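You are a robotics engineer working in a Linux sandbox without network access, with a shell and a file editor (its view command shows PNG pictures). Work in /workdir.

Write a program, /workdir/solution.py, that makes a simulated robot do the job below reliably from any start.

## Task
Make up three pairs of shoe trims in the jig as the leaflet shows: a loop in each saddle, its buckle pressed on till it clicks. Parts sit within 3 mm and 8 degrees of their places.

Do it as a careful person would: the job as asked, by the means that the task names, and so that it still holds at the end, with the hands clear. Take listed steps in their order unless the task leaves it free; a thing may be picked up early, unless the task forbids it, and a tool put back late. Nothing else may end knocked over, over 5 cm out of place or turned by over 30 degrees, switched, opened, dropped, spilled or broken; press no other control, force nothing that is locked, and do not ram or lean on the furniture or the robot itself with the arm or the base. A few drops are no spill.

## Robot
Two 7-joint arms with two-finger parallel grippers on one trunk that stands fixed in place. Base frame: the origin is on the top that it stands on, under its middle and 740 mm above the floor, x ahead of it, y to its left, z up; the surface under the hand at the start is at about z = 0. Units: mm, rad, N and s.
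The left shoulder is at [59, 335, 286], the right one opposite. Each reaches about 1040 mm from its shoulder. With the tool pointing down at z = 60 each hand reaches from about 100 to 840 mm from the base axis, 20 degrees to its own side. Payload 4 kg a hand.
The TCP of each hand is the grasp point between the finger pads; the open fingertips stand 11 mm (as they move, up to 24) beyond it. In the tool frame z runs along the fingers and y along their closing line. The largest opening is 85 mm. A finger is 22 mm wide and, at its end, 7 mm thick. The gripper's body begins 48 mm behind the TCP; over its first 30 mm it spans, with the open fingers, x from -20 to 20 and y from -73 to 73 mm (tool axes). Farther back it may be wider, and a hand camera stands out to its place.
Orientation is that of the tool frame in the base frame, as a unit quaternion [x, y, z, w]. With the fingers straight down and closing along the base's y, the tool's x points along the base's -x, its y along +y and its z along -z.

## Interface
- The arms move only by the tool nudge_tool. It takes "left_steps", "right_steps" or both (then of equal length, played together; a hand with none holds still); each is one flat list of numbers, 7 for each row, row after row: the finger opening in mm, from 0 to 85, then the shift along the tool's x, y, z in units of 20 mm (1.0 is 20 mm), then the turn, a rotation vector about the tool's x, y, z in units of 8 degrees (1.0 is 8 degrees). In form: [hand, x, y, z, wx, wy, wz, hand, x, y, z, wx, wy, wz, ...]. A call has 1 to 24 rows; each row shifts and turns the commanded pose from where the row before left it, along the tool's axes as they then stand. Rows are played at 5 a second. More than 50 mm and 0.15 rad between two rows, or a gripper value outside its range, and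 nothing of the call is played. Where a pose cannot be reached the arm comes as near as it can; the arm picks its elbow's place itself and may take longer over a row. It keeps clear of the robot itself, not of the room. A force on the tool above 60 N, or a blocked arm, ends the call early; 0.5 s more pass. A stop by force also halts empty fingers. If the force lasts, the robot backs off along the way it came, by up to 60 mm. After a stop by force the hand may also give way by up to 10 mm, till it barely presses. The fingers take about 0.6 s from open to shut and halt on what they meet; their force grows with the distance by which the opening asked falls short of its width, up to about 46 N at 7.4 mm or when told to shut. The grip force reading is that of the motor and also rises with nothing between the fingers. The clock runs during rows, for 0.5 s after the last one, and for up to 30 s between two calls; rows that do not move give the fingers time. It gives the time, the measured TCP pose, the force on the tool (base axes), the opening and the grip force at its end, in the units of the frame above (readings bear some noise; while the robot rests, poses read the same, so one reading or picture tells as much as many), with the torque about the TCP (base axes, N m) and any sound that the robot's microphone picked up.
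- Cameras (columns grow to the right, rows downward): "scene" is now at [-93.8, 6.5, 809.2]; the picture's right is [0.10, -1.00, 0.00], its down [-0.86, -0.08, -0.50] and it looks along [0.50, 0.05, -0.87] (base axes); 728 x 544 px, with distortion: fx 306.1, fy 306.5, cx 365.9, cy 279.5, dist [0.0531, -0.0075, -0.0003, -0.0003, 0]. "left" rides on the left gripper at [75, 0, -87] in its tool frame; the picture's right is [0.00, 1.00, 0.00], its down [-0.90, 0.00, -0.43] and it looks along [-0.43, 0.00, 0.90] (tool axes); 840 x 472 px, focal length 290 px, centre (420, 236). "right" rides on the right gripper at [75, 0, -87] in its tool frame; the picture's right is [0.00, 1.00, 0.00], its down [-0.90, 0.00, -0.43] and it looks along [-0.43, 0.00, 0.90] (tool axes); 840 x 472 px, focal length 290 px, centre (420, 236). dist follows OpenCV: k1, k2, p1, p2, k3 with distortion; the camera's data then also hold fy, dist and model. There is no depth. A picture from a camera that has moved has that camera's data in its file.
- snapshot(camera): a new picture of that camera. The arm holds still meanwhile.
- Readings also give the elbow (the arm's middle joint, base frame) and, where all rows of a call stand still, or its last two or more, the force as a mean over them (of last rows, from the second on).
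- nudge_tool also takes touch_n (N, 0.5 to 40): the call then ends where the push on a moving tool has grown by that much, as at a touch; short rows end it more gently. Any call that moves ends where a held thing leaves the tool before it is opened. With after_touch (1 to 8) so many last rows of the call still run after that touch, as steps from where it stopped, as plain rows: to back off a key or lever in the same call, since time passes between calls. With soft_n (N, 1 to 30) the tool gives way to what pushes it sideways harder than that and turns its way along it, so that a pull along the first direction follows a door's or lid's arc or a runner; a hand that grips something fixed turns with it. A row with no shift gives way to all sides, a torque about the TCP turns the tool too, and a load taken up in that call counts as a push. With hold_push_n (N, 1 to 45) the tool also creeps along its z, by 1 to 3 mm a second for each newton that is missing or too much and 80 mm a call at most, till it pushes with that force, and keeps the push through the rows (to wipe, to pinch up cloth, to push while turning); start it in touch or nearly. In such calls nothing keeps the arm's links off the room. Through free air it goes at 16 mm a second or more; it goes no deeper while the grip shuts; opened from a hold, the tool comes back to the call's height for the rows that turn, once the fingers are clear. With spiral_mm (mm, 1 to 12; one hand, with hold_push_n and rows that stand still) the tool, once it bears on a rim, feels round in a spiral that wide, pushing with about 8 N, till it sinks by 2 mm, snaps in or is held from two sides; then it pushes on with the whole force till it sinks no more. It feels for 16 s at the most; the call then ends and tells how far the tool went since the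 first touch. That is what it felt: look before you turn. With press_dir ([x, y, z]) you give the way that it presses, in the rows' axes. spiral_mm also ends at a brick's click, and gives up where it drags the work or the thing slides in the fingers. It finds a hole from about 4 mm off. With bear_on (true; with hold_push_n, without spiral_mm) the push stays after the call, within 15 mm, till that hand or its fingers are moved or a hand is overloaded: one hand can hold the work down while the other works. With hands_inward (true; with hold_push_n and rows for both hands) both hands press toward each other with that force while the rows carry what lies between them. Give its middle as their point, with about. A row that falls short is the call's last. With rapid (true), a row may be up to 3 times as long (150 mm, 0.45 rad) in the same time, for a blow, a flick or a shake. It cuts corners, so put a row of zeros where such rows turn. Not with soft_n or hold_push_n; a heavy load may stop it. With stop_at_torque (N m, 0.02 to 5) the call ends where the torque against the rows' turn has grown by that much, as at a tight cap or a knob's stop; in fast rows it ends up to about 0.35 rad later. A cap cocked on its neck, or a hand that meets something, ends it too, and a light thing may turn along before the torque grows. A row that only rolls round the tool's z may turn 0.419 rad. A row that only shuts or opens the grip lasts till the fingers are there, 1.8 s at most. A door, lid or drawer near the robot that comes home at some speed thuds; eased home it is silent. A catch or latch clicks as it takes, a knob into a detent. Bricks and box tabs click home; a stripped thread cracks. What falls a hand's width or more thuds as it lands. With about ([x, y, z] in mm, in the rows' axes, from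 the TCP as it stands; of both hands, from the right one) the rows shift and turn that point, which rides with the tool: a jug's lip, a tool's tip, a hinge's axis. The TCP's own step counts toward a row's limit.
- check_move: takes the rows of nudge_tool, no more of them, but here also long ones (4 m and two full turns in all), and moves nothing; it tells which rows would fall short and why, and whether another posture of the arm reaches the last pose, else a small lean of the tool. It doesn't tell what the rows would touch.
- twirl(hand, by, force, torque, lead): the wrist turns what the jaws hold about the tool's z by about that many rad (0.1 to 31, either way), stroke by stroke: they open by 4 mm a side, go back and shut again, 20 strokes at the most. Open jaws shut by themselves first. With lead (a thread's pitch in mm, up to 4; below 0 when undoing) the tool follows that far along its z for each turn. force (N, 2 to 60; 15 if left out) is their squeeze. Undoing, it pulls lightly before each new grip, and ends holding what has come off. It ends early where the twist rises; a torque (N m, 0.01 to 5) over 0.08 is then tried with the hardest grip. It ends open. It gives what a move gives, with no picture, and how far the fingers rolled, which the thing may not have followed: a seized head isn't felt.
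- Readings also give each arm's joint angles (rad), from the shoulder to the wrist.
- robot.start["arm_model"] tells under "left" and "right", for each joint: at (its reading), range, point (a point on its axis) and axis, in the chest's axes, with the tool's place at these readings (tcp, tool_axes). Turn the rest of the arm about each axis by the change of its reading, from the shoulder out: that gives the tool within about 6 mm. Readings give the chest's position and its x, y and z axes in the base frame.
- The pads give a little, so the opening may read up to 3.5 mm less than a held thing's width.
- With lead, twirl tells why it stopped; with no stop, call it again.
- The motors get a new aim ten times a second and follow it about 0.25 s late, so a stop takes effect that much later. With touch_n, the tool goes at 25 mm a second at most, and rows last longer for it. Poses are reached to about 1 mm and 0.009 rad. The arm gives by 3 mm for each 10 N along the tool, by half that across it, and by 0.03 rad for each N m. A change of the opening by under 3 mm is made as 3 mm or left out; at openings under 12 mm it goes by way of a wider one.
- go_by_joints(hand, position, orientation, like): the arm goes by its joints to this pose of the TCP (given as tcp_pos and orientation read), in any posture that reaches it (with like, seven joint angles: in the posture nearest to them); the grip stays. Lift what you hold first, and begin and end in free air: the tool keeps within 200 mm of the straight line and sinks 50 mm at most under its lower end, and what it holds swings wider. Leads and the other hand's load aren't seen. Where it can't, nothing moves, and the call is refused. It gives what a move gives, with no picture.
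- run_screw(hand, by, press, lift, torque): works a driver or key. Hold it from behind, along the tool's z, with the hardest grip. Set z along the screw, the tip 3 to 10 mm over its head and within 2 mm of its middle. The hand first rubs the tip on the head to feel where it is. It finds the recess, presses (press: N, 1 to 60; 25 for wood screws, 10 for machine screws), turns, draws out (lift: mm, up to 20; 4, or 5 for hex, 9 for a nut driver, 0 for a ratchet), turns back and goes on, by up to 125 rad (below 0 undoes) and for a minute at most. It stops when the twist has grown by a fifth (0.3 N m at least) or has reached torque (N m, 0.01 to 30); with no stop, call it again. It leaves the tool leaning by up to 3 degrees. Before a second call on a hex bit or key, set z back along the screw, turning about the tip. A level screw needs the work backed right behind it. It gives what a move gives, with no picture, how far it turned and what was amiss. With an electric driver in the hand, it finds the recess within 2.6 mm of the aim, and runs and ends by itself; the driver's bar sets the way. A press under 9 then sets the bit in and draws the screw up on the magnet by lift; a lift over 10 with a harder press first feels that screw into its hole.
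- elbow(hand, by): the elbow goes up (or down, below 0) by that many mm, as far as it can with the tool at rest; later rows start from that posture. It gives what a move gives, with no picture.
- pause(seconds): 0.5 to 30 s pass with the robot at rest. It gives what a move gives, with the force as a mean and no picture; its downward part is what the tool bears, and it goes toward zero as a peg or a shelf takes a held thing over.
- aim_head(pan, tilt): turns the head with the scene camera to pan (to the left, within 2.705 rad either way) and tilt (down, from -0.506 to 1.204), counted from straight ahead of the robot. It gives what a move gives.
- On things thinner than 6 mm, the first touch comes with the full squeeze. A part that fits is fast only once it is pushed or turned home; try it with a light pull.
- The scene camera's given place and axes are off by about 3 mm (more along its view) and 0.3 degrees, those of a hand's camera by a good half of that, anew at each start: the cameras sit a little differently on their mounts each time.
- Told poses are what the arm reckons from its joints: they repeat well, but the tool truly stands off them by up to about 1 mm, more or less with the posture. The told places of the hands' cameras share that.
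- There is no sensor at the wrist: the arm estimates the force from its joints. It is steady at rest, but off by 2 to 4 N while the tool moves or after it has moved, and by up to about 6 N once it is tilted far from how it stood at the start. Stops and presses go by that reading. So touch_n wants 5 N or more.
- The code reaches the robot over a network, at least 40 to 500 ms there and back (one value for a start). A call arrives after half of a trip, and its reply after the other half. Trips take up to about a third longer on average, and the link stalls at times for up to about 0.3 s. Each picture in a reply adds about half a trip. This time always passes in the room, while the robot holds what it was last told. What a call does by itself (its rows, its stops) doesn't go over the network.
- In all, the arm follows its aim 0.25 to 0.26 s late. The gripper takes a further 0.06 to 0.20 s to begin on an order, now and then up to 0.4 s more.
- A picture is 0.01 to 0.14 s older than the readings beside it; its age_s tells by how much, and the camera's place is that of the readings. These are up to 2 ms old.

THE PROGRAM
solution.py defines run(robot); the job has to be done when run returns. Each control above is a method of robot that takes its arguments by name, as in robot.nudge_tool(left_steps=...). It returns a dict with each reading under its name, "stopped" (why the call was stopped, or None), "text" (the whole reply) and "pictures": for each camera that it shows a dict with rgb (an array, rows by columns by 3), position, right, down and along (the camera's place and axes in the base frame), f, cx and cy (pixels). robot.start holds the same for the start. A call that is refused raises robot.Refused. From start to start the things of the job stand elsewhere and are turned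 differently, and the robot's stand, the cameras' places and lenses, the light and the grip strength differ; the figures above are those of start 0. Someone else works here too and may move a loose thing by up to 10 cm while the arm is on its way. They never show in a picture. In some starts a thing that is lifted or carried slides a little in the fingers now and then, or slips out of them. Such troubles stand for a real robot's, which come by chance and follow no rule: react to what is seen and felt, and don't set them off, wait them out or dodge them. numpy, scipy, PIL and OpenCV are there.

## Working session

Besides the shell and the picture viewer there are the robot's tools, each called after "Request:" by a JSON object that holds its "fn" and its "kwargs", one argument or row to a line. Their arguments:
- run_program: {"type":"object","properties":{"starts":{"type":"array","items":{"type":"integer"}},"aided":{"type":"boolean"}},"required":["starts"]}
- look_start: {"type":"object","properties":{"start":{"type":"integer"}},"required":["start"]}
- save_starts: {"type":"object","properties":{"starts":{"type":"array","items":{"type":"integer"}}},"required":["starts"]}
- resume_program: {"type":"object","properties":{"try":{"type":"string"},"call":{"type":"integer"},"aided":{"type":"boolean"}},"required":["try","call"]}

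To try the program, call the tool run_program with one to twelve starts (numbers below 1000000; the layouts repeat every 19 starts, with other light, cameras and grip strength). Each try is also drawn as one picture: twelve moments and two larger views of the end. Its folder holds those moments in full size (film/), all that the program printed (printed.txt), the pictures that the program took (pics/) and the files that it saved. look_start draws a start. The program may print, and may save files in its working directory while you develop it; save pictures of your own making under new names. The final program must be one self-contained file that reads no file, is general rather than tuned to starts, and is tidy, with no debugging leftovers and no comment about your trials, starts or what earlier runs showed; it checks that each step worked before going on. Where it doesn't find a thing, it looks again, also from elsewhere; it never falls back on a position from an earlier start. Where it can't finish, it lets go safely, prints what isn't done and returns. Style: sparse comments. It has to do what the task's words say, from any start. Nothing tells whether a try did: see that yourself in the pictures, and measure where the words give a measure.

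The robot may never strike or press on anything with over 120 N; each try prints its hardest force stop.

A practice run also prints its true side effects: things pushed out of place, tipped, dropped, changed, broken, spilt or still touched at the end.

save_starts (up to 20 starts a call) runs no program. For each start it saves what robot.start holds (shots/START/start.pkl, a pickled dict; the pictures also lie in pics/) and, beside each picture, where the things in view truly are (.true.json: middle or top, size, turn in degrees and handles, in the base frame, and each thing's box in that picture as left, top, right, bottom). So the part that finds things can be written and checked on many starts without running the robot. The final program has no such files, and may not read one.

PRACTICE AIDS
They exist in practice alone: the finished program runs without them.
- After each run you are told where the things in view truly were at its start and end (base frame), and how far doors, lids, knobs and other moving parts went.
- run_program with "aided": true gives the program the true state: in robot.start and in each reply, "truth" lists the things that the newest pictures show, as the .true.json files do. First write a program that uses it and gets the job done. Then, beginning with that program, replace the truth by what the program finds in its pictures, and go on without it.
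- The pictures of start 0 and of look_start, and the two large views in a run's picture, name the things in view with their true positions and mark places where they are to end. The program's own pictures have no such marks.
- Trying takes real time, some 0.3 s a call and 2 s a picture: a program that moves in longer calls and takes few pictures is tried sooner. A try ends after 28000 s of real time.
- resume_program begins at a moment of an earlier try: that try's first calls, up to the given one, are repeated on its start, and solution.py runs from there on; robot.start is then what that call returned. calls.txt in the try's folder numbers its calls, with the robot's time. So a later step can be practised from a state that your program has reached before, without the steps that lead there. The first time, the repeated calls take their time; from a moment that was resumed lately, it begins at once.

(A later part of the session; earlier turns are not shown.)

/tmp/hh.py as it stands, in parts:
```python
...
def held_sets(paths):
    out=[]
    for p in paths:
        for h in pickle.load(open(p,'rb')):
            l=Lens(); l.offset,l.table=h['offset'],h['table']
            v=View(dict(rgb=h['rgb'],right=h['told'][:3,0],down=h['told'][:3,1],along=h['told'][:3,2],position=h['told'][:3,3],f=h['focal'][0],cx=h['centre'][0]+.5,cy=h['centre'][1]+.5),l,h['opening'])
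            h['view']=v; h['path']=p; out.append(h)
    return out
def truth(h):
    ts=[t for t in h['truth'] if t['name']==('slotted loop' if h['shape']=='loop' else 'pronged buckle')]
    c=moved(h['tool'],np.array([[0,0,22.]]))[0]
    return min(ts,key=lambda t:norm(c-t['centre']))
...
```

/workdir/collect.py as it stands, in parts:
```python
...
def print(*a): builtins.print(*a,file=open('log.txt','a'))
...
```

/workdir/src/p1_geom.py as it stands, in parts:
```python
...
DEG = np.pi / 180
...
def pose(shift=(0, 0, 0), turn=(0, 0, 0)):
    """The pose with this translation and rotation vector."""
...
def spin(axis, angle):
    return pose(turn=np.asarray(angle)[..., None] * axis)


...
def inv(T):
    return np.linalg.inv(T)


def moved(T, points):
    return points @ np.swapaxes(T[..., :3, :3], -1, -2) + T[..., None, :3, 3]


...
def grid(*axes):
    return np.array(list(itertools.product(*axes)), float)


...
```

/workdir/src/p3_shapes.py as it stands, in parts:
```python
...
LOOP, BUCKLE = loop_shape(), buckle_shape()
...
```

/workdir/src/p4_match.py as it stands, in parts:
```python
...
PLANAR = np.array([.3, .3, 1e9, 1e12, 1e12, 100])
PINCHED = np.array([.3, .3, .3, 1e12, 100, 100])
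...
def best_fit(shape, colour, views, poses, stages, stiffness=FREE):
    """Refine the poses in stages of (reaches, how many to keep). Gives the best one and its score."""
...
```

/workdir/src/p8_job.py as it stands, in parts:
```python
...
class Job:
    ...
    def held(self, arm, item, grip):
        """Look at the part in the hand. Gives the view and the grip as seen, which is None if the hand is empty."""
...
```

```bash
cd /workdir && grep -v 'as much as' runs/016_start3/log.txt | cut -c1-190 | sed -n 1,120p
```

```text
#41 t84 SURVEY 3 rests; silver b 0.60 [ 297 -199   22]; black b 0.57 [ 221 -276   22]; silver b 0.56 [ 196 -159   22]; black l 0.80 [158 154  12]; red l 0.80 [311 165  15]; red l 0.80 [219 3
#41 t84 choose tan loop [140.2 267.5  15.8] y3.4 t18.5
   REFUSED 44 go_by_joints [ 72.1 446.  491.4] it found no way there; nothing moved
  #47 inspect right 2 views 0.85 [139.4 267.2  16.1] y3.3 t18.7 err [-0.6  0.2  1.1] -0.7 tilt 17
  #56 pick right w29 lean 5
  #57 held w25.9 part-in-tool [-2.8  2.2 17.9] pitch -23.8 roll 0.1 | was part-in-tool [-4.5 -0.3 18.6] pitch -24.0 roll 0.1 err [ 1.6 -2.3  3.2] -0.2 tilt 17
  #59 held w25.9 part-in-tool [-2.7  2.3 17.8] pitch -23.8 roll 0.1 | was part-in-tool [-2.8  2.2 17.9] pitch -23.8 roll 0.1 err [ 2.8 -2.3  2.6] 0.1 tilt 1
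  #62 lower h 5.5 [314.1 116.5  47.2] y-1.4 t156.2 off [ 1.3 -0.4] F [0.2, 1.2, -0.1]
  #65 held w25.9 part-in-tool [-2.7  2.3 17.8] pitch -23.8 roll 0.1 | was part-in-tool [-2.7  2.3 17.8] pitch -23.8 roll 0.1 err [ 2.2 -2.8  2.2] 0.1 tilt 1
  #68 lower h 5.4 [314.1 116.7  47.2] y-1.4 t156.2 off [ 1.5 -1.1] F [1.2, 0.6, 2.2]
  #71 held w25.9 part-in-tool [-2.4  2.5 17.7] pitch -23.8 roll 0.1 | was part-in-tool [-2.7  2.3 17.8] pitch -23.8 roll 0.1 err [ 2.5 -2.   2.2] -0.5 tilt 1
  #74 lower h 2.7 [315.2 116.8  47.2] y-0.9 t156.2 off [ 1.4 -0.9] F [-0.9, -0.3, 0.4]
  #77 held w25.5 part-in-tool [-2.5  2.4 17.7] pitch -23.8 roll 0.1 | was part-in-tool [-2.4  2.5 17.7] pitch -23.8 roll 0.1 err [ 2.3 -2.2  2. ] 0.1 tilt 1
  #80 lower h 8.5 [312.5 116.9  47.2] y0.1 t156.2 off [ 0.8 -0.3] F [-3.6, -0.3, 0.4]
  #83 held w25.5 part-in-tool [-2.1  2.1 17.6] pitch -23.8 roll 0.1 | was part-in-tool [-2.5  2.4 17.7] pitch -23.8 roll 0.1 err [ 2.6 -2.6  1.9] -0.5 tilt 1
  #86 lower h 10.1 [313.5 118.3  47.2] y0.7 t156.2 off [ 0.  -0.1] F [-2.0, 0.8, 3.0]
  #89 held w25.5 part-in-tool [-2.4  2.2 17.7] pitch -23.8 roll 0.1 | was part-in-tool [-2.1  2.1 17.6] pitch -23.8 roll 0.1 err [ 2.7 -2.7  2.2] -0.5 tilt 1
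  #92 lower h 4.9 [313.9 115.4  47.2] y0.2 t156.2 off [1.9 0.3] F [1.1, 1.7, 2.6]
  #98 lower h -0.7 [162.7 -90.8  27. ] y60.2 t156.2 off [ 0.3 -0.2] F [-3.4, 0.9, 5.1]
  #100 laid [ 160.  -100.    11.8] y60.0 t0.0
  #100 deliver False
#100 t192 choose tan loop [ 160.  -100.    11.8] y60.0 t0.0
  #104 inspect right 2 views 0.82 [ 156.  -100.9    6.6] y60.3 t1.4 err [-1.   0.1  0.6] 0.3 tilt 0
  #112 pick right w29 lean 5
  #113 held w25.5 part-in-tool [-4.5 -0.5 33.4] pitch 3.6 roll -0.1 | was part-in-tool [ 0.1  0.1 22. ] pitch -5.9 roll 0.0 err [-3.  -5.1 -9.7] 1.6 tilt 0
  #115 held w25.5 part-in-tool [-5.8 -0.4 33.3] pitch 3.6 roll -0.1 | was part-in-tool [-4.5 -0.5 33.4] pitch 3.6 roll -0.1 err [ -6.   -0.2 -11. ] 0.6 tilt 8
  #118 lower h -3.2 [308.1 114.   65.6] y-0.8 t176.4 off [-0.2 -0.1] F [-2.1, 1.9, 1.6]
  #120 deliver True
#120 t224 choose black loop [224.4 185.8  15.5] y94.5 t17.1
  #126 inspect left 2 views 0.80 [223.9 185.4  15.7] y94.2 t17.9 err [-0.1  0.4  0.7] -0.8 tilt 17
  #134 pick left w29 lean 18
  #135 held w16.4 part-in-tool [ 0.4  0.4 24.2] pitch -0.2 roll 0.1 | was part-in-tool [ 0.1 -0.4 24.2] pitch -0.2 roll 0.1 err [29.6 -7.9 79.9] -74.1 tilt 172
   #136 go_by_joints stopped: stopped (left hand): the held thing left the tool; the commanded pose is now the measured one heard: None
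  #136 FAIL deliver 1222 left [304.   50.4  56.2] y-1.0 t179.8 at [225.9 166.  114.9] w 0.0
  #138 held w0.0 None | was part-in-tool [ 0.4  0.4 24.2] pitch -0.2 roll 0.1 
  #139 deliver False
#160 t303 SURVEY 2 rests; tan l 0.95 [369 339  13]; red l 0.95 [220 387   7]; silver b 0.63 [ 196 -159   22]; red l 0.85 [315 169  28]; gold b 0.53 [ 209 -218   22]; silver b 0.53 [ 297 -199
#160 t303 choose black loop [194.4 182.   15.1] y-10.6 t171.0
  #166 inspect left 2 views 0.79 [194.9 181.4  13.2] y170.0 t170.9 err [-0.1 -0.6  1.2] -0.0 tilt 172
  #176 FAIL pick 1153 left [195.9 177.1  26.1] y71.9 t132.5 at [191.6  98.1  99.3] w 78.4
  #176 pick False
#176 t357 choose black loop [157.9 153.3  14.6] y11.3 t33.7
  #184 inspect right 2 views 0.78 [157.8 151.5  12.4] y16.4 t29.4 err [-0.2  0.5 -0.6] 0.4 tilt 32
  #192 pick right w29 lean 14
  #193 held w24.8 part-in-tool [-9.6 -1.6 24.8] pitch 3.8 roll 25.0 | was part-in-tool [-7.  -0.6 20.1] pitch 0.2 roll 15.2 err [ 2.6 -0.1 -5.1] 0.5 tilt 36
   REFUSED 194 go_by_joints [395.9 147.5 174.3] it found no way there; nothing moved
  #194 FAIL deliver 1222 right [297.   40.7  55.7] y-176.2 t154.8 at [147.4 164.7 108.6] w 24.8
  #197 held w24.8 part-in-tool [-11.3  -2.3  24.9] pitch 4.2 roll 28.1 | was part-in-tool [-9.6 -1.6 24.8] pitch 3.8 roll 25.0 err [-4.2 -2.7 -5.6] -2.4 tilt 5
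  #201 lower h -2.8 [153.1 -95.4  32.5] y-25.4 t151.6 off [-0.2 -0. ] F [-1.4, -1.0, 5.0]
  #203 laid [ 140.  -100.     8.8] y150.0 t0.0
  #203 deliver False
#203 t418 choose black loop [194.9 181.4  13.2] y170.0 t170.9
  #208 inspect left 2 views 0.77 [194.5 183.4  11.3] y169.3 t162.7 err [-0.5  0.4  1.3] 0.3 tilt 164
  #214 inspect right 2 views 0.83 [194.  183.    9.9] y169.6 t162.0 err [-1.   0.  -0.1] 0.6 tilt 164
  #223 FAIL pick 1153 right [195.5 188.   27.1] y80.4 t155.9 at [202.5 216.9  93.6] w 78.8
  #223 pick False
#223 t469 choose black loop [194.  183.    9.9] y169.6 t162.0
  #229 inspect left 2 views 0.78 [194.5 183.4  10.2] y169.1 t162.3 err [0.5 0.4 0.2] 0.1 tilt 164
  #238 FAIL pick 1153 left [193.9 178.3  26.1] y-101.3 t162.3 at [191.4 157.7  93.2] w 78.4
  #238 pick False
#238 t506 choose black loop [194.5 183.4  10.2] y169.1 t162.3
  #242 inspect left 2 views 0.77 [195.  182.7  10.2] y168.9 t162.4 err [-0.   0.7  0.2] -0.1 tilt 164
  #251 FAIL pick 1153 left [194.9 179.   26.5] y78.4 t168.3 at [194.7 165.1  93.3] w 78.8
  #251 pick False
#251 t534 choose black loop [195.  182.7  10.2] y168.9 t162.4
  #258 inspect right 2 views 0.74 [195.5 183.    9.4] y168.8 t164.5 err [-0.5  1.  -0.6] 0.8 tilt 165
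  #268 FAIL pick 1153 right [197.1 189.2  27.2] y-100.5 t153.4 at [204.4 221.1  92.7] w 78.8
  #268 pick False
#268 t578 choose black loop [195.5 183.    9.4] y168.8 t164.5
  #273 inspect right 2 views 0.83 [194.9 182.9   9.2] y168.5 t166.1 err [-0.1  0.9 -0.8] -0.5 tilt 165
  #282 FAIL pick 1153 right [193.1 173.2  24. ] y78.3 t166.1 at [190.8 156.3  92.6] w 79.1
  #282 pick False
#282 t608 choose black loop [194.9 182.9   9.2] y168.5 t166.1
  #287 inspect right 2 views 0.78 [194.2 183.3   9.5] y168.8 t165.7 err [-0.8  1.3 -0.5] 0.8 tilt 165
  #297 FAIL pick 1153 right [193.6 177.9  25.3] y-101.7 t159.7 at [190.5 152.7  93.3] w 78.4
  #297 pick False
#297 t638 choose black loop [194.2 183.3   9.5] y168.8 t165.7
  #303 inspect left 2 views 0.77 [193.9 184.6  10.1] y168.2 t163.3 err [-0.1  0.6  0.1] 0.2 tilt 164
  #313 FAIL pick 1153 left [192.7 177.4  25.1] y-102.5 t151.3 at [186.6 140.1  94.2] w 78.8
  #313 pick False
#313 t676 choose black loop [193.9 184.6  10.1] y168.2 t163.3
  #320 inspect right 2 views 0.82 [193.4 184.    9.4] y168.8 t165.6 err [-0.6  1.  -0.6] 0.8 tilt 165
  #330 FAIL pick 1153 right [192.4 176.1  23.9] y77.6 t147.7 at [186.2 131.4  93.8] w 78.8
  #330 pick False
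#330 t715 choose black loop [193.4 184.    9.4] y168.8 t165.6
  #336 inspect right 2 views 0.81 [192.6 184.6   9.4] y169.0 t165.4 err [-0.4  0.6 -0.6] 0.0 tilt 164
  #346 FAIL pick 1153 right [193.5 185.3  25.6] y80.3 t152.3 at [203.8 219.3  94. ] w 78.4
  #346 pick False
#346 t743 choose red loop [314.5 168.9  27.8] y76.6 t157.5
  #352 inspect left 2 views 0.81 [311.6 165.   16.7] y79.3 t7.2 err [-0.4 -0.   1.7] -0.7 tilt 6
  #361 pick left w29 lean 7
  #362 held w25.5 part-in-tool [-5.5 -1.8 35.2] pitch 13.7 roll 0.3 | was part-in-tool [-0.2 -0.4 21.7] pitch -0.1 roll 0.1 err [  1.6   3.  -12. ] -1.8 tilt 6
  #364 held w25.5 part-in-tool [-5.2 -0.4 35.3] pitch 13.7 roll 0.3 | was part-in-tool [-5.5 -1.8 35.2] pitch 13.7 roll 0.3 err [  2.1   0.1 -12. ] -1.0 tilt 12
  #367 lower h -2.8 [307.7 -13.7  67.6] y-179.0 t166.3 off [-0.7  0.2] F [-0.6, -2.1, 2.9]
  #369 deliver True
#369 t787 choose tan loop [369.4 338.6  13. ] y136.4 t7.7
  #375 inspect left 2 views 0.79 [368.8 338.5   9.6] y135.5 t6.6 err [-0.2 -0.5  0.6] -0.5 tilt 6
  #383 pick left w29 lean 7
  #384 held w25.5 part-in-tool [-10.7  -1.4  33.1] pitch 5.9 roll 0.1 | was part-in-tool [-6.5 -0.1 21.9] pitch -0.1 roll 0.1 err [-4.1  5.  -9.4] -0.6 tilt 4
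  #386 held w25.5 part-in-tool [-12.   -0.6  33. ] pitch 5.9 roll 0.1 | was part-in-tool [-10.7  -1.4  33.1] pitch 5.9 roll 0.1 err [  4.5  -0.3 -10.1] -1.2 tilt 8
  #389 lower h -3.0 [208.3 114.5  66.1] y-179.6 t174.0 off [ 0.1 -0. ] F [1.7, -1.5, 4.4]
  #391 deliver True
#391 t828 choose black loop [192.6 184.6   9.4] y169.0 t165.4
  #395 inspect left 2 views 0.86 [191.2 184.    9.9] y168.0 t164.0 err [-0.8  1.  -0.1] 0.0 tilt 165
  #405 FAIL pick 1153 left [190.4 179.3  22.7] y77.6 t158.0 at [185.5 151.5  92.6] w 79.1
  #405 pick False
#405 t861 choose black loop [191.2 184.    9.9] y168.0 t164.0
  #413 inspect right 2 views 0.83 [191.6 184.2   9.4] y168.4 t165.9 err [-0.4  1.2 -0.6] 0.4 tilt 165
  #423 FAIL pick 1153 right [191.7 182.8  25.9] y-101.7 t177.6 at [192.9 180.6  90.6] w 78.8
  #423 pick False
#423 t906 choose black loop [191.6 184.2   9.4] y168.4 t165.9
  #427 inspect right 2 views 0.88 [190.4 184.2   9.7] y168.7 t162.8 err [-0.6  0.2 -0.3] -0.3 tilt 165
  #428 FAIL pick 1140 right [192.  189.4  26.8] y-100.5 t155.1 at [143.1 177.4  98.3] w 78.8
  #428 pick False
#428 t917 choose black loop [190.4 184.2   9.7] y168.7 t162.8
  #433 inspect right 2 views 0.80 [190.3 184.5   9.4] y169.1 t166.2 err [-0.7  0.5 -0.6] 0.1 tilt 165
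  #443 FAIL pick 1153 right [190.6 183.2  26. ] y79.1 t177.5 at [192.1 180.8  90.7] w 78.8
  #443 pick False
#443 t944 choose black loop [190.3 184.5   9.4] y169.1 t166.2
  #448 inspect right 2 views 0.82 [188.9 185.1   9.8] y169.0 t165.5 err [-0.1  1.1 -0.2] -0.0 tilt 164
```

```bash
cd /workdir && ls runs; sed -n 1153p runs/016_start0/solution.py; for f in ex6 ex7 ex8; do echo == $f; cat $f.py | cut -c1-260; done | head -120
```

```text
002_start0
003_start0
005_start0
006_start0
007_start0
008_start0
009_start0
010_start0
011_start0
012_start0
013_start0
014_start0
014_start13
015_start1
015_start11
015_start12
015_start13
015_start16
015_start17
015_start18
015_start3
015_start4
015_start7
015_start8
015_start9
016_start0
016_start3
            return self.fail(arm, tool)
== ex6
def run(robot):
    b=B(robot)
    def st(tag,h='left'):
        p,R=b.pose(h); print(tag,'%.1f %.1f %.1f'%tuple(p),np.degrees(Rot.from_matrix(R@DOWN.T).as_rotvec()).round(2),(np.array(b.last[h+'_joint angles'])*1000-q0).round().astype(int),b.last[h+'_ft_force'][2],b.last.get('heard',''),(b.last['stopped'] or '')[:2
    q0=np.array(b.last['left_joint angles'])*1000
    def raw(tag,rows,**kw):
        b.last=robot.nudge_tool(left_steps=[float(x) for r in rows for x in r],**kw); st(tag)
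    g=0
    st('s')
    for s in (1,-1):
        for i in range(10): raw('yaw%+d'%s,[[g,0,0,0,0,0,s*0.15/8]])
    for s in (1,-1):
        for i in range(10): raw('x%+d'%s,[[g,-s*0.3/20,0,0,0,0,0]])
    for s in (1,-1):
        for i in range(8): raw('y%+d'%s,[[g,0,s*0.3/20,0,0,0,0]])
== ex7
def run(robot):
    b=B(robot)
    def st(tag,h='left'):
        p,R=b.pose(h); print(tag,'%.1f %.1f %.1f'%tuple(p),'F',b.last[h+'_ft_force'],'w',b.last[h+'_grip_width'],b.last.get('heard',''),(b.last['stopped'] or '')[:20])
    def raw(tag,rows,**kw):
        b.last=robot.nudge_tool(left_steps=[float(x) for r in rows for x in r],**kw); st(tag)
    def jg(p,R=DOWN):
        b.last=robot.go_by_joints(hand='left',position=p,orientation=[float(x) for x in Rot.from_matrix(R).as_quat()],like=b.last['left_joint angles'])
    def tr():
        t=robot.snapshot(camera='left')['truth']; t=t['things'] if isinstance(t,dict) else t
        print('   ',[(x['name'][8:12],x['centre'],x['yaw'],x['tilt']) for x in t if abs(x['centre'][0]-355)<15 and abs(x['centre'][1])<15])
    g=0
    st('s'); tr()
    for dx,dy,yaw in [(3.2,0,0),(0,3.2,0),(-2.4,0,0),(0,-2.4,0),(1.6,0,0),(0,1.6,0),(-1.6,0,0),(0,-1.6,0),(0,0,0)]:
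        jg([355.4+dx,0.2+dy,80],Rz(yaw)@DOWN); st(f'== {dx} {dy} {yaw}')
        raw(' down',[[g,0,0,.5,0,0,0]])
        raw(' touch',[[g,0,0,.05,0,0,0]]*14,touch_n=5)
        raw(' hold',[[g,0,0,0,0,0,0]]*6,hold_push_n=8); tr()
        raw(' up',[[0,0,0,-.9,0,0,0]]); tr()
== ex8
def run(robot):
    b=B(robot)
    def jg(h,p,R,like):
        try:
            b.last=robot.go_by_joints(hand=h,position=[float(x) for x in p],orientation=[float(x) for x in Rot.from_matrix(R).as_quat()],like=like); print(h,b.pose(h)[0],b.last[h+'_joint angles'],b.last['time'])
        except robot.Refused as e: print('refused',e)
    jg('left',[300,180,200],DOWN,[.8,.5,0,1.8,0,.8,2.3])
    p,R=look([300,180,230],[0,1,-.45],[0,0,-1],300)
    jg('right',p,R,None); snap(b,'right','a0')
    jg('left',[300,180,200],Rz(90)@DOWN,[.8,.5,0,1.8,0,.8,.8])
    for g in(85,70,45,29):
        b.last=robot.nudge_tool(left_steps=[g,0,0,0,0,0,0]*3); snap(b,'right',f'b{g}'); print(b.last['left_grip_width'])
```

```bash
cd /workdir && for r in 008 009 010 011; do echo "== $r"; cut -c1-170 runs/${r}_start0/printed.txt | head -42; done
```

```text
== 008
['stopped', 'text', 'time', 'left_tcp_pos', 'left_orientation', 'left_ft_force', 'left_torque', 'left_grip_width', 'left_grasp_force', 'left_joint angles', 'left_elbow', 
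s [3.554e+02 1.000e-01 6.200e+01] F [1.4, -1.6, -1.0] w 28.9 55.8 []
hold8 [355.7  -0.5  61.4] F [-0.7, 1.3, 9.8] w 28.9 58.0 []
hold15 [356.   -0.7  61.1] F [-1.7, 2.8, 15.7] w 28.9 60.2 []
hold22 [356.1  -0.9  59.8] F [-3.7, 4.5, 22.6] w 28.9 62.4 ['heard: snap']
hold30 [356.2  -0.7  59.4] F [-4.1, 6.4, 30.7] w 28.9 64.6 []
hold38 [356.1  -0.8  59.1] F [-5.2, 7.6, 36.1] w 28.9 66.8 []
hold45 [356.2  -0.7  59. ] F [-6.6, 9.5, 43.5] w 28.9 69.0 []
up [355.9  -0.6  59.3] F [0.8, 1.6, 3.6] w 28.9 70.0 []
down [355.8  -0.7  59.3] F [-0.7, 0.9, -0.6] w 28.9 72.3 ["stopped in row 8 (left hand): the force on the tool changed by as much as was asked; the commanded pose now lie
up [356.3  -0.4  79.1] F [0.3, -1.7, -3.2] w 28.9 73.3 []
== 009
s 355.4 -0.0 66.9 [0.   0.23 0.23] [0 0 0 0 0 0 0] 0.0  
yaw+1 355.4 -0.0 66.8 [ 0.    0.23 -0.34] [-2  0 -4  0  2  0  7] 0.0  
yaw+1 355.4 -0.0 66.8 [ 0.    0.23 -0.34] [-2  0 -4  0  2  0  7] -0.1  
yaw+1 355.4 -0.0 66.8 [ 0.    0.23 -0.34] [-2  0 -4  0  2  0  7] -0.1  
yaw+1 355.4 -0.0 66.8 [ 0.    0.23 -0.8 ] [-3  0 -5  0  6  0 14] 0.4  
yaw+1 355.4 -0.0 66.7 [ 0.    0.23 -0.8 ] [-3  0 -5  0  6  0 14] 0.4  
yaw+1 355.4 -0.0 66.8 [ 0.    0.23 -0.8 ] [-3  0 -5  0  6  0 14] 0.5  
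yaw+1 355.4 -0.0 66.8 [ 0.    0.23 -0.8 ] [-3  0 -5  0  6  0 14] 0.5  
yaw+1 355.4 -0.0 66.7 [ 0.    0.23 -1.26] [-5  0 -9  0  7  0 20] 0.2  
yaw+1 355.4 -0.0 66.7 [ 0.    0.23 -1.26] [-5  0 -9  0  7  0 20] 0.2  
yaw+1 355.4 -0.0 66.7 [ 0.    0.23 -1.26] [-5  0 -9  0  7  0 20] 0.2  
yaw-1 355.4 -0.0 66.7 [ 0.    0.23 -1.26] [-5  0 -9  0  7  0 20] 0.2  
yaw-1 355.4 -0.0 66.7 [ 0.    0.23 -1.26] [-5  0 -9  0  7  0 20] 0.2  
yaw-1 355.4 -0.0 66.7 [ 0.    0.23 -1.26] [-5  0 -9  0  7  0 20] 0.3  
yaw-1 355.4 -0.0 66.6 [ 0.    0.23 -0.8 ] [-3  0 -7  0  6  0 13] 0.7  
yaw-1 355.4 0.1 66.6 [ 0.    0.23 -0.8 ] [-5  0 -7  0  6  0 13] 0.6  
yaw-1 355.4 -0.0 66.6 [ 0.    0.23 -0.8 ] [-5  0 -7  0  6  0 13] 0.6  
yaw-1 355.4 -0.0 66.6 [ 0.    0.23 -0.8 ] [-5  0 -7  0  6  0 13] 0.5  
yaw-1 355.5 -0.3 67.7 [ 0.    0.23 -0.34] [-3 -1 -4  0  4  2  6] 0.3  
yaw-1 355.5 -0.2 67.6 [ 0.    0.23 -0.34] [-3 -1 -5  0  4  2  6] 0.2  
yaw-1 355.5 -0.2 67.6 [ 0.    0.23 -0.34] [-3 -1 -5  0  4  2  6] 0.2  
x+1 355.5 -0.2 67.6 [ 0.    0.23 -0.34] [-3 -1 -5  0  4  2  6] 0.2  
x+1 356.6 0.2 67.7 [ 0.    0.23 -0.34] [-5  0 -5 -2  4  3  7] -0.2  
x+1 356.4 0.3 67.6 [ 0.    0.23 -0.34] [-5  0 -5 -2  4  3  7] -0.1  
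x+1 356.5 0.3 67.6 [ 0.    0.23 -0.34] [-5  0 -5 -2  4  3  7] -0.1  
x+1 357.8 -0.9 67.7 [ 0.    0.23 -0.34] [-5  2 -5 -7  4  7  7] 0.0  
x+1 357.5 -0.7 67.5 [ 0.    0.23 -0.34] [-5  2 -5 -7  4  5  7] 0.2  
x+1 357.6 -0.7 67.6 [ 0.    0.23 -0.34] [-5  2 -5 -7  4  5  7] 0.1  
x+1 357.6 -0.7 67.6 [ 0.    0.23 -0.34] [-5  2 -5 -7  4  5  7] 0.1  
x+1 358.4 -0.8 67.2 [ 0.    0.23 -0.34] [-7  4 -5 -9  6  7  9] -0.3  
x+1 358.3 -0.7 67.2 [ 0.    0.23 -0.34] [-7  4 -5 -9  6  7  9] -0.1  
x-1 358.3 -0.7 67.2 [ 0.    0.23 -0.34] [-7  4 -5 -9  6  7  9] -0.1  
x-1 358.3 -0.7 67.2 [ 0.    0.23 -0.34] [-7  4 -5 -9  6  7  9] -0.2  
x-1 357.4 -0.8 67.2 [ 0.    0.23 -0.34] [-5  2 -5 -7  6  5  7] 0.2  
x-1 357.5 -0.9 67.4 [ 0.    0.23 -0.34] [-5  2 -5 -7  6  5  7] 0.1  
x-1 357.5 -0.8 67.4 [ 0.    0.23 -0.34] [-5  2 -5 -7  6  5  7] 0.2  
x-1 357.5 -0.9 67.4 [ 0.    0.23 -0.34] [-5  2 -5 -7  6  5  7] 0.1  
x-1 356.3 0.1 67.4 [ 0.    0.23 -0.34] [-5  0 -5 -2  6  3  6] -0.3  
x-1 356.3 0.0 67.4 [ 0.    0.23 -0.34] [-5  0 -5 -2  6  3  6] -0.3  
x-1 356.3 0.0 67.4 [ 0.    0.23 -0.34] [-5  0 -5 -2  6  3  6] -0.2  
x-1 355.3 0.0 67.1 [ 0.    0.23 -0.34] [-3  0 -5  0  6  2  4] -0.5  
y+1 355.4 -0.1 67.2 [ 0.    0.23 -0.34] [-3  0 -5  0  6  2  4] -0.5  
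== 010
s 355.4 -0.0 66.9 F [1.9, -1.5, 0.0] w 28.9  
== 0 0 0 355.0 0.2 79.9 F [0.5, 0.9, -1.0] w 28.9  
 down 355.1 0.6 69.8 F [0.1, -1.0, -0.8] w 28.9  
 touch 355.5 0.1 61.7 F [-0.5, -1.4, -0.1] w 28.9  stopped in row 10 (l
 hold 355.9 -0.1 61.5 F [-0.5, -0.7, 7.5] w 28.9  
== 0.7 0 0 355.7 0.3 80.6 F [-0.5, -1.9, -2.0] w 28.9  
 down 355.7 0.9 69.6 F [-0.8, -2.1, -1.0] w 28.9  
 touch 356.4 -0.1 61.0 F [-1.3, -1.9, 0.2] w 28.9  stopped in row 11 (l
 hold 356.5 -0.1 60.3 F [-1.0, 1.0, 8.6] w 28.9  
== -0.7 0 0 354.3 0.1 80.1 F [0.2, 0.3, -0.8] w 28.9  
 down 354.5 0.8 69.2 F [-0.9, 0.0, -1.6] w 28.9  
 touch 354.9 -0.4 62.5 F [-1.2, 1.6, -0.4] w 28.9  stopped in row 11 (l
 hold 356.7 0.1 60.2 F [-1.1, 1.8, 7.0] w 28.9  
== 0 0.7 0 356.2 1.3 80.2 F [-1.2, -0.6, -1.7] w 28.9  
 down 354.8 0.9 70.0 F [-0.5, -0.3, -1.0] w 28.9  
 touch 355.3 0.5 61.0 F [0.1, -0.6, 1.2] w 28.9  stopped in row 12 (l
 hold 356.0 0.3 60.0 F [-1.7, 0.8, 10.5] w 28.9  
== 0 -0.7 0 355.0 -0.3 79.8 F [-0.2, -1.0, -1.8] w 28.9  
 down 355.1 -0.6 69.6 F [0.4, -0.5, -0.4] w 28.9  
 touch 355.7 -0.4 60.5 F [-1.1, 0.3, 0.7] w 28.9  stopped in row 13 (l
 hold 356.1 -0.5 60.1 F [-1.1, 2.5, 10.0] w 28.9  
== 1.4 0 0 356.9 -0.3 80.6 F [-0.9, -0.2, -1.5] w 28.9  
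 down 356.5 1.0 69.8 F [0.7, -0.4, -0.5] w 28.9  
 touch 357.0 -0.0 62.8 F [-0.6, -0.5, -0.4] w 28.9  stopped in row 12 (l
 hold 357.2 -0.8 62.3 F [-0.6, 0.1, 8.6] w 28.9  
== -1.4 0 0 353.5 0.5 80.2 F [-1.8, 0.0, -1.0] w 28.9  
 down 354.2 0.3 70.1 F [-0.6, 0.2, -0.6] w 28.9  
 touch 354.5 -0.2 62.6 F [-0.6, -0.1, 0.9] w 28.9  stopped in row 12 (l
 hold 355.1 -0.6 60.2 F [-1.3, 1.3, 9.7] w 28.9  
== 0 1.4 0 354.9 1.1 79.8 F [-0.1, -0.9, -2.2] w 28.9  
 down 355.4 1.5 70.0 F [1.9, -0.7, -1.8] w 28.9  
 touch 356.1 0.8 62.1 F [-0.2, -1.8, -2.2] w 28.9  stopped in row 11 (l
 hold 356.1 -0.0 59.9 F [0.6, -2.3, 7.9] w 28.9  
== 0 -1.4 0 355.5 -1.7 79.9 F [0.5, -0.3, 0.2] w 28.9  
 down 354.5 -0.9 69.4 F [0.2, 0.2, 1.2] w 28.9  
 touch 355.3 -1.0 60.1 F [0.0, -0.9, 0.8] w 28.9  stopped in row 14 (l
 hold 355.6 -1.0 59.8 F [-1.6, 1.9, 10.6] w 28.9  
== 2.2 0 0 357.9 -0.5 80.0 F [1.4, -1.3, -2.1] w 28.9  
 down 357.5 0.1 70.1 F [1.6, -2.1, -0.5] w 28.9  
 touch 358.1 -0.2 62.1 F [1.3, -0.8, -1.2] w 28.9  stopped in row 13 (l
 hold 358.6 -0.3 60.3 F [-0.1, 0.6, 9.4] w 28.9  
== -2.2 0 0 352.5 -0.0 79.5 F [1.9, 0.4, -2.7] w 28.9  
== 011
s 355.4 -0.0 66.9 F [1.9, -1.5, 0.0] w 28.9  
    [('loop', [355.0, 0.0, 32.0], 0.0, 0), ('buck', [355.0, 0.0, 45.0], 0.0, 1)]
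== 3.2 0 0 358.2 0.5 79.8 F [0.8, -0.7, -1.1] w 28.9  
 down 358.2 0.3 70.1 F [1.0, -0.2, -1.1] w 28.9  
 touch 358.9 0.0 63.9 F [0.7, -0.1, -0.4] w 28.9  stopped in row 10 (l
 hold 359.4 -0.6 63.5 F [0.6, 0.6, 7.6] w 28.9  
    [('loop', [355.0, 0.0, 32.0], 0.0, 0), ('buck', [359.0, -1.0, 41.0], 0.0, 1)]
 up 359.0 0.2 77.1 F [-0.4, -0.9, -1.0] w 28.9  
    [('loop', [355.0, 0.0, 32.0], 0.0, 0), ('buck', [358.0, 0.0, 55.0], 0.0, 1)]
== 0 3.2 0 355.6 3.8 79.6 F [-0.2, -1.1, 0.7] w 28.9  
 down 354.9 3.3 70.1 F [-0.9, -1.9, -0.7] w 28.9  
 touch 355.6 2.7 63.4 F [-2.0, -2.3, 0.9] w 28.9  stopped in row 10 (l
 hold 356.3 1.6 63.4 F [-2.0, -3.0, 6.7] w 28.9  
    [('loop', [355.0, 0.0, 32.0], 0.0, 0), ('buck', [356.0, 2.0, 41.0], 0.0, 1)]
 up 355.9 3.8 78.1 F [-0.2, -1.9, -3.0] w 28.9  
    [('loop', [355.0, 0.0, 32.0], 0.0, 0), ('buck', [355.0, 4.0, 56.0], 0.0, 1)]
== -2.4 0 0 353.6 0.3 80.0 F [-0.2, -1.7, -1.9] w 28.9  
 down 352.6 -0.1 69.7 F [-0.8, -2.9, -2.0] w 28.9  
 touch 353.0 -0.1 63.7 F [-0.3, -1.3, -0.9] w 28.9  stopped in row 11 (l
 hold 354.7 -0.7 63.9 F [-1.0, -0.4, 8.3] w 28.9  
    [('loop', [355.0, 0.0, 32.0], 0.0, 0), ('buck', [354.0, -1.0, 41.0], 0.0, 1)]
 up 352.6 -0.3 76.6 F [-0.4, -0.5, -3.7] w 28.9  
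    [('loop', [355.0, 0.0, 32.0], 0.0, 0), ('buck', [352.0, 0.0, 54.0], 0.0, 1)]
== 0 -2.4 0 355.2 -2.8 80.1 F [-0.8, -0.5, -2.8] w 28.9  
 down 355.6 -1.5 69.6 F [-0.9, -1.5, -0.6] w 28.9  
 touch 355.9 -2.2 63.5 F [-1.6, -0.6, -1.2] w 28.9  stopped in row 10 (l
 hold 356.5 -2.6 63.4 F [-2.3, 1.9, 9.0] w 28.9  
    [('loop', [355.0, 0.0, 32.0], 0.0, 0), ('buck', [356.0, -2.0, 41.0], 0.0, 1)]
 up 355.6 -2.3 77.2 F [0.1, -0.1, -1.0] w 28.9  
    [('loop', [355.0, 0.0, 32.0], 0.0, 0), ('buck', [355.0, -2.0, 55.0], 0.0, 1)]
== 1.6 0 0 356.6 0.1 80.1 F [0.5, 0.0, -0.6] w 28.9  
 down 356.4 1.0 69.8 F [-1.4, 0.5, 0.6] w 28.9  
 touch 356.9 0.1 61.5 F [-1.9, -0.4, -0.4] w 28.9  stopped in row 13 (l
 hold 356.9 -0.2 61.2 F [-3.4, 1.4, 7.6] w 28.9  
    [('loop', [356.0, 0.0, 32.0], 0.0, 1), ('buck', [356.0, 0.0, 39.0], 0.0, 1)]
 up 357.3 0.6 74.6 F [-2.4, -0.6, -2.3] w 28.9  
    [('loop', [355.0, 0.0, 32.0], 0.0, 0), ('buck', [357.0, 0.0, 52.0], 0.0, 1)]
== 0 1.6 0 355.7 2.4 80.0 F [-2.4, -0.6, -2.4] w 28.9  
 down 354.9 1.9 70.5 F [-1.2, -0.7, -1.4] w 28.9  
 touch 355.4 1.7 63.5 F [-1.3, -0.3, 0.8] w 28.9  stopped in row 10 (l
 hold 356.5 0.6 61.2 F [-2.7, 0.9, 7.6] w 28.9  
    [('loop', [355.0, 0.0, 32.0], 0.0, 0), ('buck', [356.0, 1.0, 39.0], 0.0, 1)]
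```

```bash
cd /workdir && cat > /tmp/h2.py <<'E'
import sys; sys.path.insert(0,'/tmp'); sys.path.insert(0,'/workdir')
from hh import *
H=[h for h in held_sets(['runs/016_start0/held.pkl','runs/016_start3/held.pkl']) if h['shape']=='loop' and h['opening']>20]
def Gs(I): return '%s p%.1f r%.1f y%.1f' % (I[:3, 3], np.degrees(np.arctan2(I[0, 2], -I[2, 2])), np.degrees(np.arcsin(I[1, 2])),np.degrees(np.arcsin(I[1,0])))
last=None
for h in H:
    if last is None or h['G'] is None or not np.allclose(last['G'],h['grip']): g0=h['grip']
    last=h
    t=truth(h); tt=moved(inv(h['tool']),np.array([t['centre']]))[0]
    sq=copy.copy(LOOP); k=[1,h['opening']/29,1]; sq.points=LOOP.points*k; sq.face=LOOP.face*k
    v=h['view']; tool=h['tool']
    slides = grid((0, 4, -4, 9, -9), (0,), (0, 4, -4))
    starts = tool @ pose(Z * 22) @ (pose(slides)[:, None] @ spin(Y, np.array([0, 12, -12]) * DEG)).reshape(-1, 4, 4)@ pose(Z * -22) @ inv(g0)
    kept, ks = best_fit(sq, h['colour'], [v], starts[:1], (((3, 2, 2), 1),), PLANAR)
    T, s = best_fit(sq, h['colour'], [v], starts, (((6, 4, 3), 6), ((3, 2, 2), 1)), PINCHED)
    print(h['n'],'true',tt,'| g0',Gs(inv(g0)),'| kept %.2f'%ks,Gs(inv(tool)@kept),'| free %.2f'%s,Gs(inv(tool)@T))
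E
python /tmp/h2.py | sed 's/  */ /g'
```

```text
47 true [-1.14 0.43 22.86] | g0 [ 0.17 -0.07 22.37] p0.0 r-0.1 y-0.3 | kept 0.59 [-0.11 1.02 22.37] p0.0 r-0.1 y0.1 | free 0.63 [-0.44 1. 23.04] p0.5 r-0.0 y0.0
49 true [ 0.03 -0.84 23.53] | g0 [ 0.17 -0.07 22.37] p0.0 r-0.1 y-0.3 | kept 0.62 [-1.39 -0.92 22.37] p0.0 r-0.1 y-0.4 | free 0.67 [-1.61 -0.88 22.95] p-0.2 r-0.1 y-0.3
67 true [ 2.51 -0.93 25.84] | g0 [ 1.06 -0.26 24.31] p-12.2 r-0.2 y0.0 | kept 0.73 [ 1.2 -1.14 24.28] p-12.2 r-0.2 y-0.1 | free 0.89 [ 0.43 -1.03 25.81] p-10.9 r-0.2 y-0.0
69 true [ 2.01 -0.38 25.13] | g0 [ 1.06 -0.26 24.31] p-12.2 r-0.2 y0.0 | kept 0.79 [ 1.43 -0.03 24.23] p-12.2 r-0.2 y-0.0 | free 0.92 [ 0.62 0.03 25.84] p-11.2 r-0.2 y0.1
90 true [-1.25 0.33 22.5 ] | g0 [-0.32 -0.07 22.56] p-0.0 r0.2 y-0.2 | kept 0.90 [-1.12 -0.58 22.56] p-0.0 r0.2 y0.3 | free 0.90 [-1.19 -0.58 22.72] p0.2 r0.3 y0.2
92 true [-1.17 -0.12 22.56] | g0 [-0.32 -0.07 22.56] p-0.0 r0.2 y-0.2 | kept 0.89 [-0.57 0.25 22.56] p-0.0 r0.2 y0.4 | free 0.90 [-0.66 0.24 22.68] p-0.1 r0.3 y0.4
112 true [ 4.88 0.07 27.05] | g0 [ 5.09 -0. 25.89] p18.0 r-0.3 y-0.2 | kept 0.24 [ 5.7 0.65 26.09] p18.0 r-0.3 y-0.2 | free 0.72 [ 5.34 0.59 26.79] p16.5 r-0.3 y-0.1
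135 true [ 0.46 0.12 22.9 ] | g0 [-0.16 0.45 22.15] p0.2 r-0.1 y0.0 | kept 0.79 [ 0.26 0.45 22.15] p0.2 r-0.1 y-0.1 | free 0.81 [ 0.22 0.45 22.14] p-0.2 r-0.1 y-0.1
137 true [-1.05 0.48 22.21] | g0 [-0.16 0.45 22.15] p0.2 r-0.1 y0.0 | kept 0.69 [-0. 0.27 22.15] p0.2 r-0.1 y-0.1 | free 0.72 [-0.04 0.28 22.14] p-0.3 r-0.1 y-0.1
155 true [-0.57 -0.37 22.01] | g0 [-0.17 -0.11 22.17] p-0.2 r-0.0 y-0.1 | kept 0.71 [-0.73 -0.47 22.17] p-0.2 r-0.0 y-0.2 | free 0.76 [-1.86 -0.49 22.31] p-1.7 r-0.0 y-0.1
157 true [-0.39 -0.49 22.37] | g0 [-0.17 -0.11 22.17] p-0.2 r-0.0 y-0.1 | kept 0.75 [-0.61 -0.14 22.17] p-0.2 r-0.0 y-0.2 | free 0.79 [-0.82 -0.15 22.44] p-0.4 r-0.0 y-0.2
176 true [ 1.26 0.2 22.92] | g0 [ 1.39 -0.08 22.41] p-12.0 r0.0 y-0.3 | kept 0.87 [ 2.25 0.1 22.23] p-12.0 r0.0 y-0.1 | free 0.91 [ 1.81 0.04 23.04] p-11.4 r0.1 y-0.0
178 true [ 1.64 0.25 23.44] | g0 [ 1.39 -0.08 22.41] p-12.0 r0.0 y-0.3 | kept 0.87 [ 1.84 -0.18 22.32] p-12.0 r0.0 y-0.3 | free 0.88 [ 1.3 -0.28 23.32] p-11.5 r0.0 y-0.1
57 true [-3.91 -0.14 21.26] | g0 [-4.51 -0.33 18.61] p-24.0 r0.1 y-0.2 | kept 0.41 [-2.79 -0.38 17.85] p-24.0 r0.1 y0.5 | free 0.64 [-6.79 -0.06 23.96] p-21.5 r0.0 y-1.1
59 true [-4.27 0.05 21.41] | g0 [-4.51 -0.33 18.61] p-24.0 r0.1 y-0.2 | kept 0.37 [-2.63 0.43 17.78] p-24.0 r0.1 y2.3 | free 0.74 [-7.24 -0.33 24.95] p-21.4 r0.0 y-1.6
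65 true [-3.88 -0.43 20.73] | g0 [-4.51 -0.33 18.61] p-24.0 r0.1 y-0.2 | kept 0.49 [-2.62 -0.51 17.77] p-24.0 r0.1 y0.9 | free 0.68 [-6.8 -0.06 24.22] p-21.4 r0.0 y-0.9
71 true [-3.86 0.47 20.72] | g0 [-4.51 -0.33 18.61] p-24.0 r0.1 y-0.2 | kept 0.30 [-2.39 -0.37 17.67] p-24.0 r0.1 y1.2 | free 0.70 [-6.52 0.07 23.93] p-21.3 r0.1 y-0.3
77 true [-3.86 0.15 20.5 ] | g0 [-4.51 -0.33 18.61] p-24.0 r0.1 y-0.2 | kept 0.43 [-2.46 0.47 17.7 ] p-24.0 r0.1 y4.3 | free 0.71 [-6.09 -0.22 23.36] p-21.6 r0.1 y-0.2
83 true [-3.68 -0.45 20.33] | g0 [-4.51 -0.33 18.61] p-24.0 r0.1 y-0.2 | kept 0.37 [-1.95 0.37 17.47] p-24.0 r0.1 y1.3 | free 0.70 [-5.23 -0.31 22.61] p-22.0 r0.1 y0.5
89 true [-3.92 -0.58 20.77] | g0 [-4.51 -0.33 18.61] p-24.0 r0.1 y-0.2 | kept 0.42 [-2.39 0.17 17.67] p-24.0 r0.1 y3.1 | free 0.72 [-5.19 -0.14 22.08] p-22.1 r0.1 y0.4
113 true [ 0.61 -0.3 23.32] | g0 [ 0.11 0.12 22. ] p-5.9 r0.0 y0.2 | kept 0.62 [ 1.21 -1. 21.88] p-5.9 r0.0 y-0.0 | free 0.68 [ 0.86 -1. 22.62] p-5.0 r0.0 y-0.0
115 true [ 0.88 -0.68 22.7 ] | g0 [ 0.11 0.12 22. ] p-5.9 r0.0 y0.2 | kept 0.47 [ 0.01 -0.88 22.01] p-5.9 r0.0 y0.0 | free 0.65 [-0.11 -0.86 22.06] p-5.0 r0.0 y-0.0
193 true [-7.08 -2.08 19.69] | g0 [-6.96 -0.65 20.12] p0.2 r15.2 y0.1 | kept 0.46 [-6.61 -0.63 20.13] p0.2 r15.2 y-0.9 | free 0.54 [-7.34 -0.74 21.6 ] p-0.4 r15.2 y-1.4
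197 true [-6.61 -2.24 19.09] | g0 [-6.96 -0.65 20.12] p0.2 r15.2 y0.1 | kept 0.37 [-8.2 -1.24 19.96] p0.2 r15.2 y1.4 | free 0.52 [-6.85 -2.36 17.58] p-2.1 r15.1 y-1.2
362 true [-0.82 -0.7 23.78] | g0 [-0.22 -0.35 21.72] p-0.1 r0.1 y0.3 | kept 0.80 [ 0.28 -1.35 21.72] p-0.1 r0.1 y-0.1 | free 0.90 [-0.63 -1.27 23.57] p1.1 r0.1 y-0.2
364 true [-0.32 -0.34 24.21] | g0 [-0.22 -0.35 21.72] p-0.1 r0.1 y0.3 | kept 0.85 [ 0.65 0.05 21.72] p-0.1 r0.1 y-0.2 | free 0.90 [ 0.05 0.1 22.98] p0.9 r0.2 y-0.2
384 true [-5.36 -0.76 23.07] | g0 [-6.55 -0.06 21.94] p-0.1 r0.1 y0.3 | kept 0.25 [-6.45 -0.67 21.94] p-0.1 r0.1 y0.1 | free 0.69 [-4.99 -0.85 22.42] p-2.6 r0.1 y-0.2
386 true [-6.41 -0.25 23.37] | g0 [-6.55 -0.06 21.94] p-0.1 r0.1 y0.3 | kept 0.27 [-6.62 -0.16 21.94] p-0.1 r0.1 y-0.1 | free 0.60 [-6.08 -0.03 21.87] p-3.1 r0.1 y-0.0
581 true [ 0.68 -0.79 22.7 ] | g0 [ 1.31 -0.13 21.85] p-18.1 r-0.1 y-0.2 | kept 0.73 [ 0.79 -0.69 22.02] p-18.1 r-0.1 y-0.5 | free 0.89 [ 0.93 -0.7 21.53] p-17.7 r-0.2 y-0.4
583 true [ 0.54 -0.21 21.47] | g0 [ 1.31 -0.13 21.85] p-18.1 r-0.1 y-0.2 | kept 0.51 [ 0.51 -0.45 22.11] p-18.1 r-0.1 y-0.2 | free 0.91 [ 0.8 -0.5 21.21] p-17.7 r-0.1 y-0.3
```

```bash
cd /workdir && cut -c1-200 runs/007_start0/printed.txt | tail -32; echo; grep -n "hold_push\|raw(" ex4.py | cut -c1-200 | tail -12
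```

```text
['stopped', 'text', 'time', 'left_tcp_pos', 'left_orientation', 'left_ft_force', 'left_torque', 'left_grip_width', 'left_grasp_force', 'left_joint angles', 'left_elbow', 'right_tcp_pos', 'right_orient
s [355.1   0.8  69. ] F [-0.2, -2.6, -1.6] w 0.0 68.8 []
hold8 [356.8  -1.7  66.1] F [-0.5, 0.4, 0.8] w 0.0 70.9 ['heard: snap', 'stops so far: 1, the hardest at 60 N', 'stopped in row 8 (left hand): the force on the tool passed its limit at 60 N (the readi
hold15 [358.7  -4.2  66.2] F [1.2, 1.3, -1.2] w 0.0 72.8 ['stops so far: 2, the hardest at 60 N', 'stopped in row 7 (left hand): the force on the tool passed its limit at 60 N (the readings are from a
hold22 [359.5  -4.7  66.1] F [1.2, -0.5, -1.3] w 0.0 74.0 ['stops so far: 3, the hardest at 60 N', 'stopped in row 3 (left hand): the force on the tool passed its limit at 60 N (the readings are from 
hold30 [361.1  -5.2  66.2] F [-0.5, 0.2, -1.5] w 0.0 75.0 ['stops so far: 4, the hardest at 60 N', 'stopped in row 3 (left hand): the force on the tool passed its limit at 60 N (the readings are from 
hold38 [363.3  -4.9  66.3] F [1.4, 0.1, -1.2] w 0.0 76.3 ['stops so far: 5, the hardest at 60 N', 'stopped in row 4 (left hand): the force on the tool passed its limit at 60 N (the readings are from a
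hold45 [366.7  -5.3  66.3] F [0.6, -0.2, 1.5] w 0.0 77.5 ['stops so far: 6, the hardest at 60 N', 'stopped in row 4 (left hand): the force on the tool passed its limit at 60 N (the readings are from a
up [366.2  -5.1  85.7] F [0.3, -0.7, -0.8] w 0.0 78.5 ['stops so far: 6, the hardest at 60 N']
down [367.6  -5.3  66.5] F [0.9, 0.6, -0.7] w 0.0 82.0 ['stops so far: 7, the hardest at 60 N', 'stopped in row 15 (left hand): the force on the tool passed its limit at 60 N (the readings are from af
up [367.3  -4.3  86.3] F [-1.1, 0.7, -1.6] w 0.0 83.0 ['stops so far: 7, the hardest at 60 N']

5:    def raw(tag,rows,**kw):
10:    for i in range(3): raw('zero',[[45,0,0,0,0,0,0]])
11:    for i in range(5): raw('+.2',[[45,0.01,0,0,0,0,0]])
12:    for i in range(5): raw('-.2',[[45,-0.01,0,0,0,0,0]])
13:    for i in range(2): raw('+1y',[[45,0,0.05,0,0,0,0]]); raw('-1y',[[45,0,-0.05,0,0,0,0]])
15:    raw('down',[[45,0,0,.5,0,0,0]]); raw('up',[[45,0,0,-.5,0,0,0]]); raw('down',[[45,0,0,.5,0,0,0]]); raw('up',[[45,0,0,-.5,0,0,0]])
29:        raw('push',[[0,0,0,0.05,0,0,0]]); 
35:        raw('press',[[0,0,0,0.05,0,0,0]])
```

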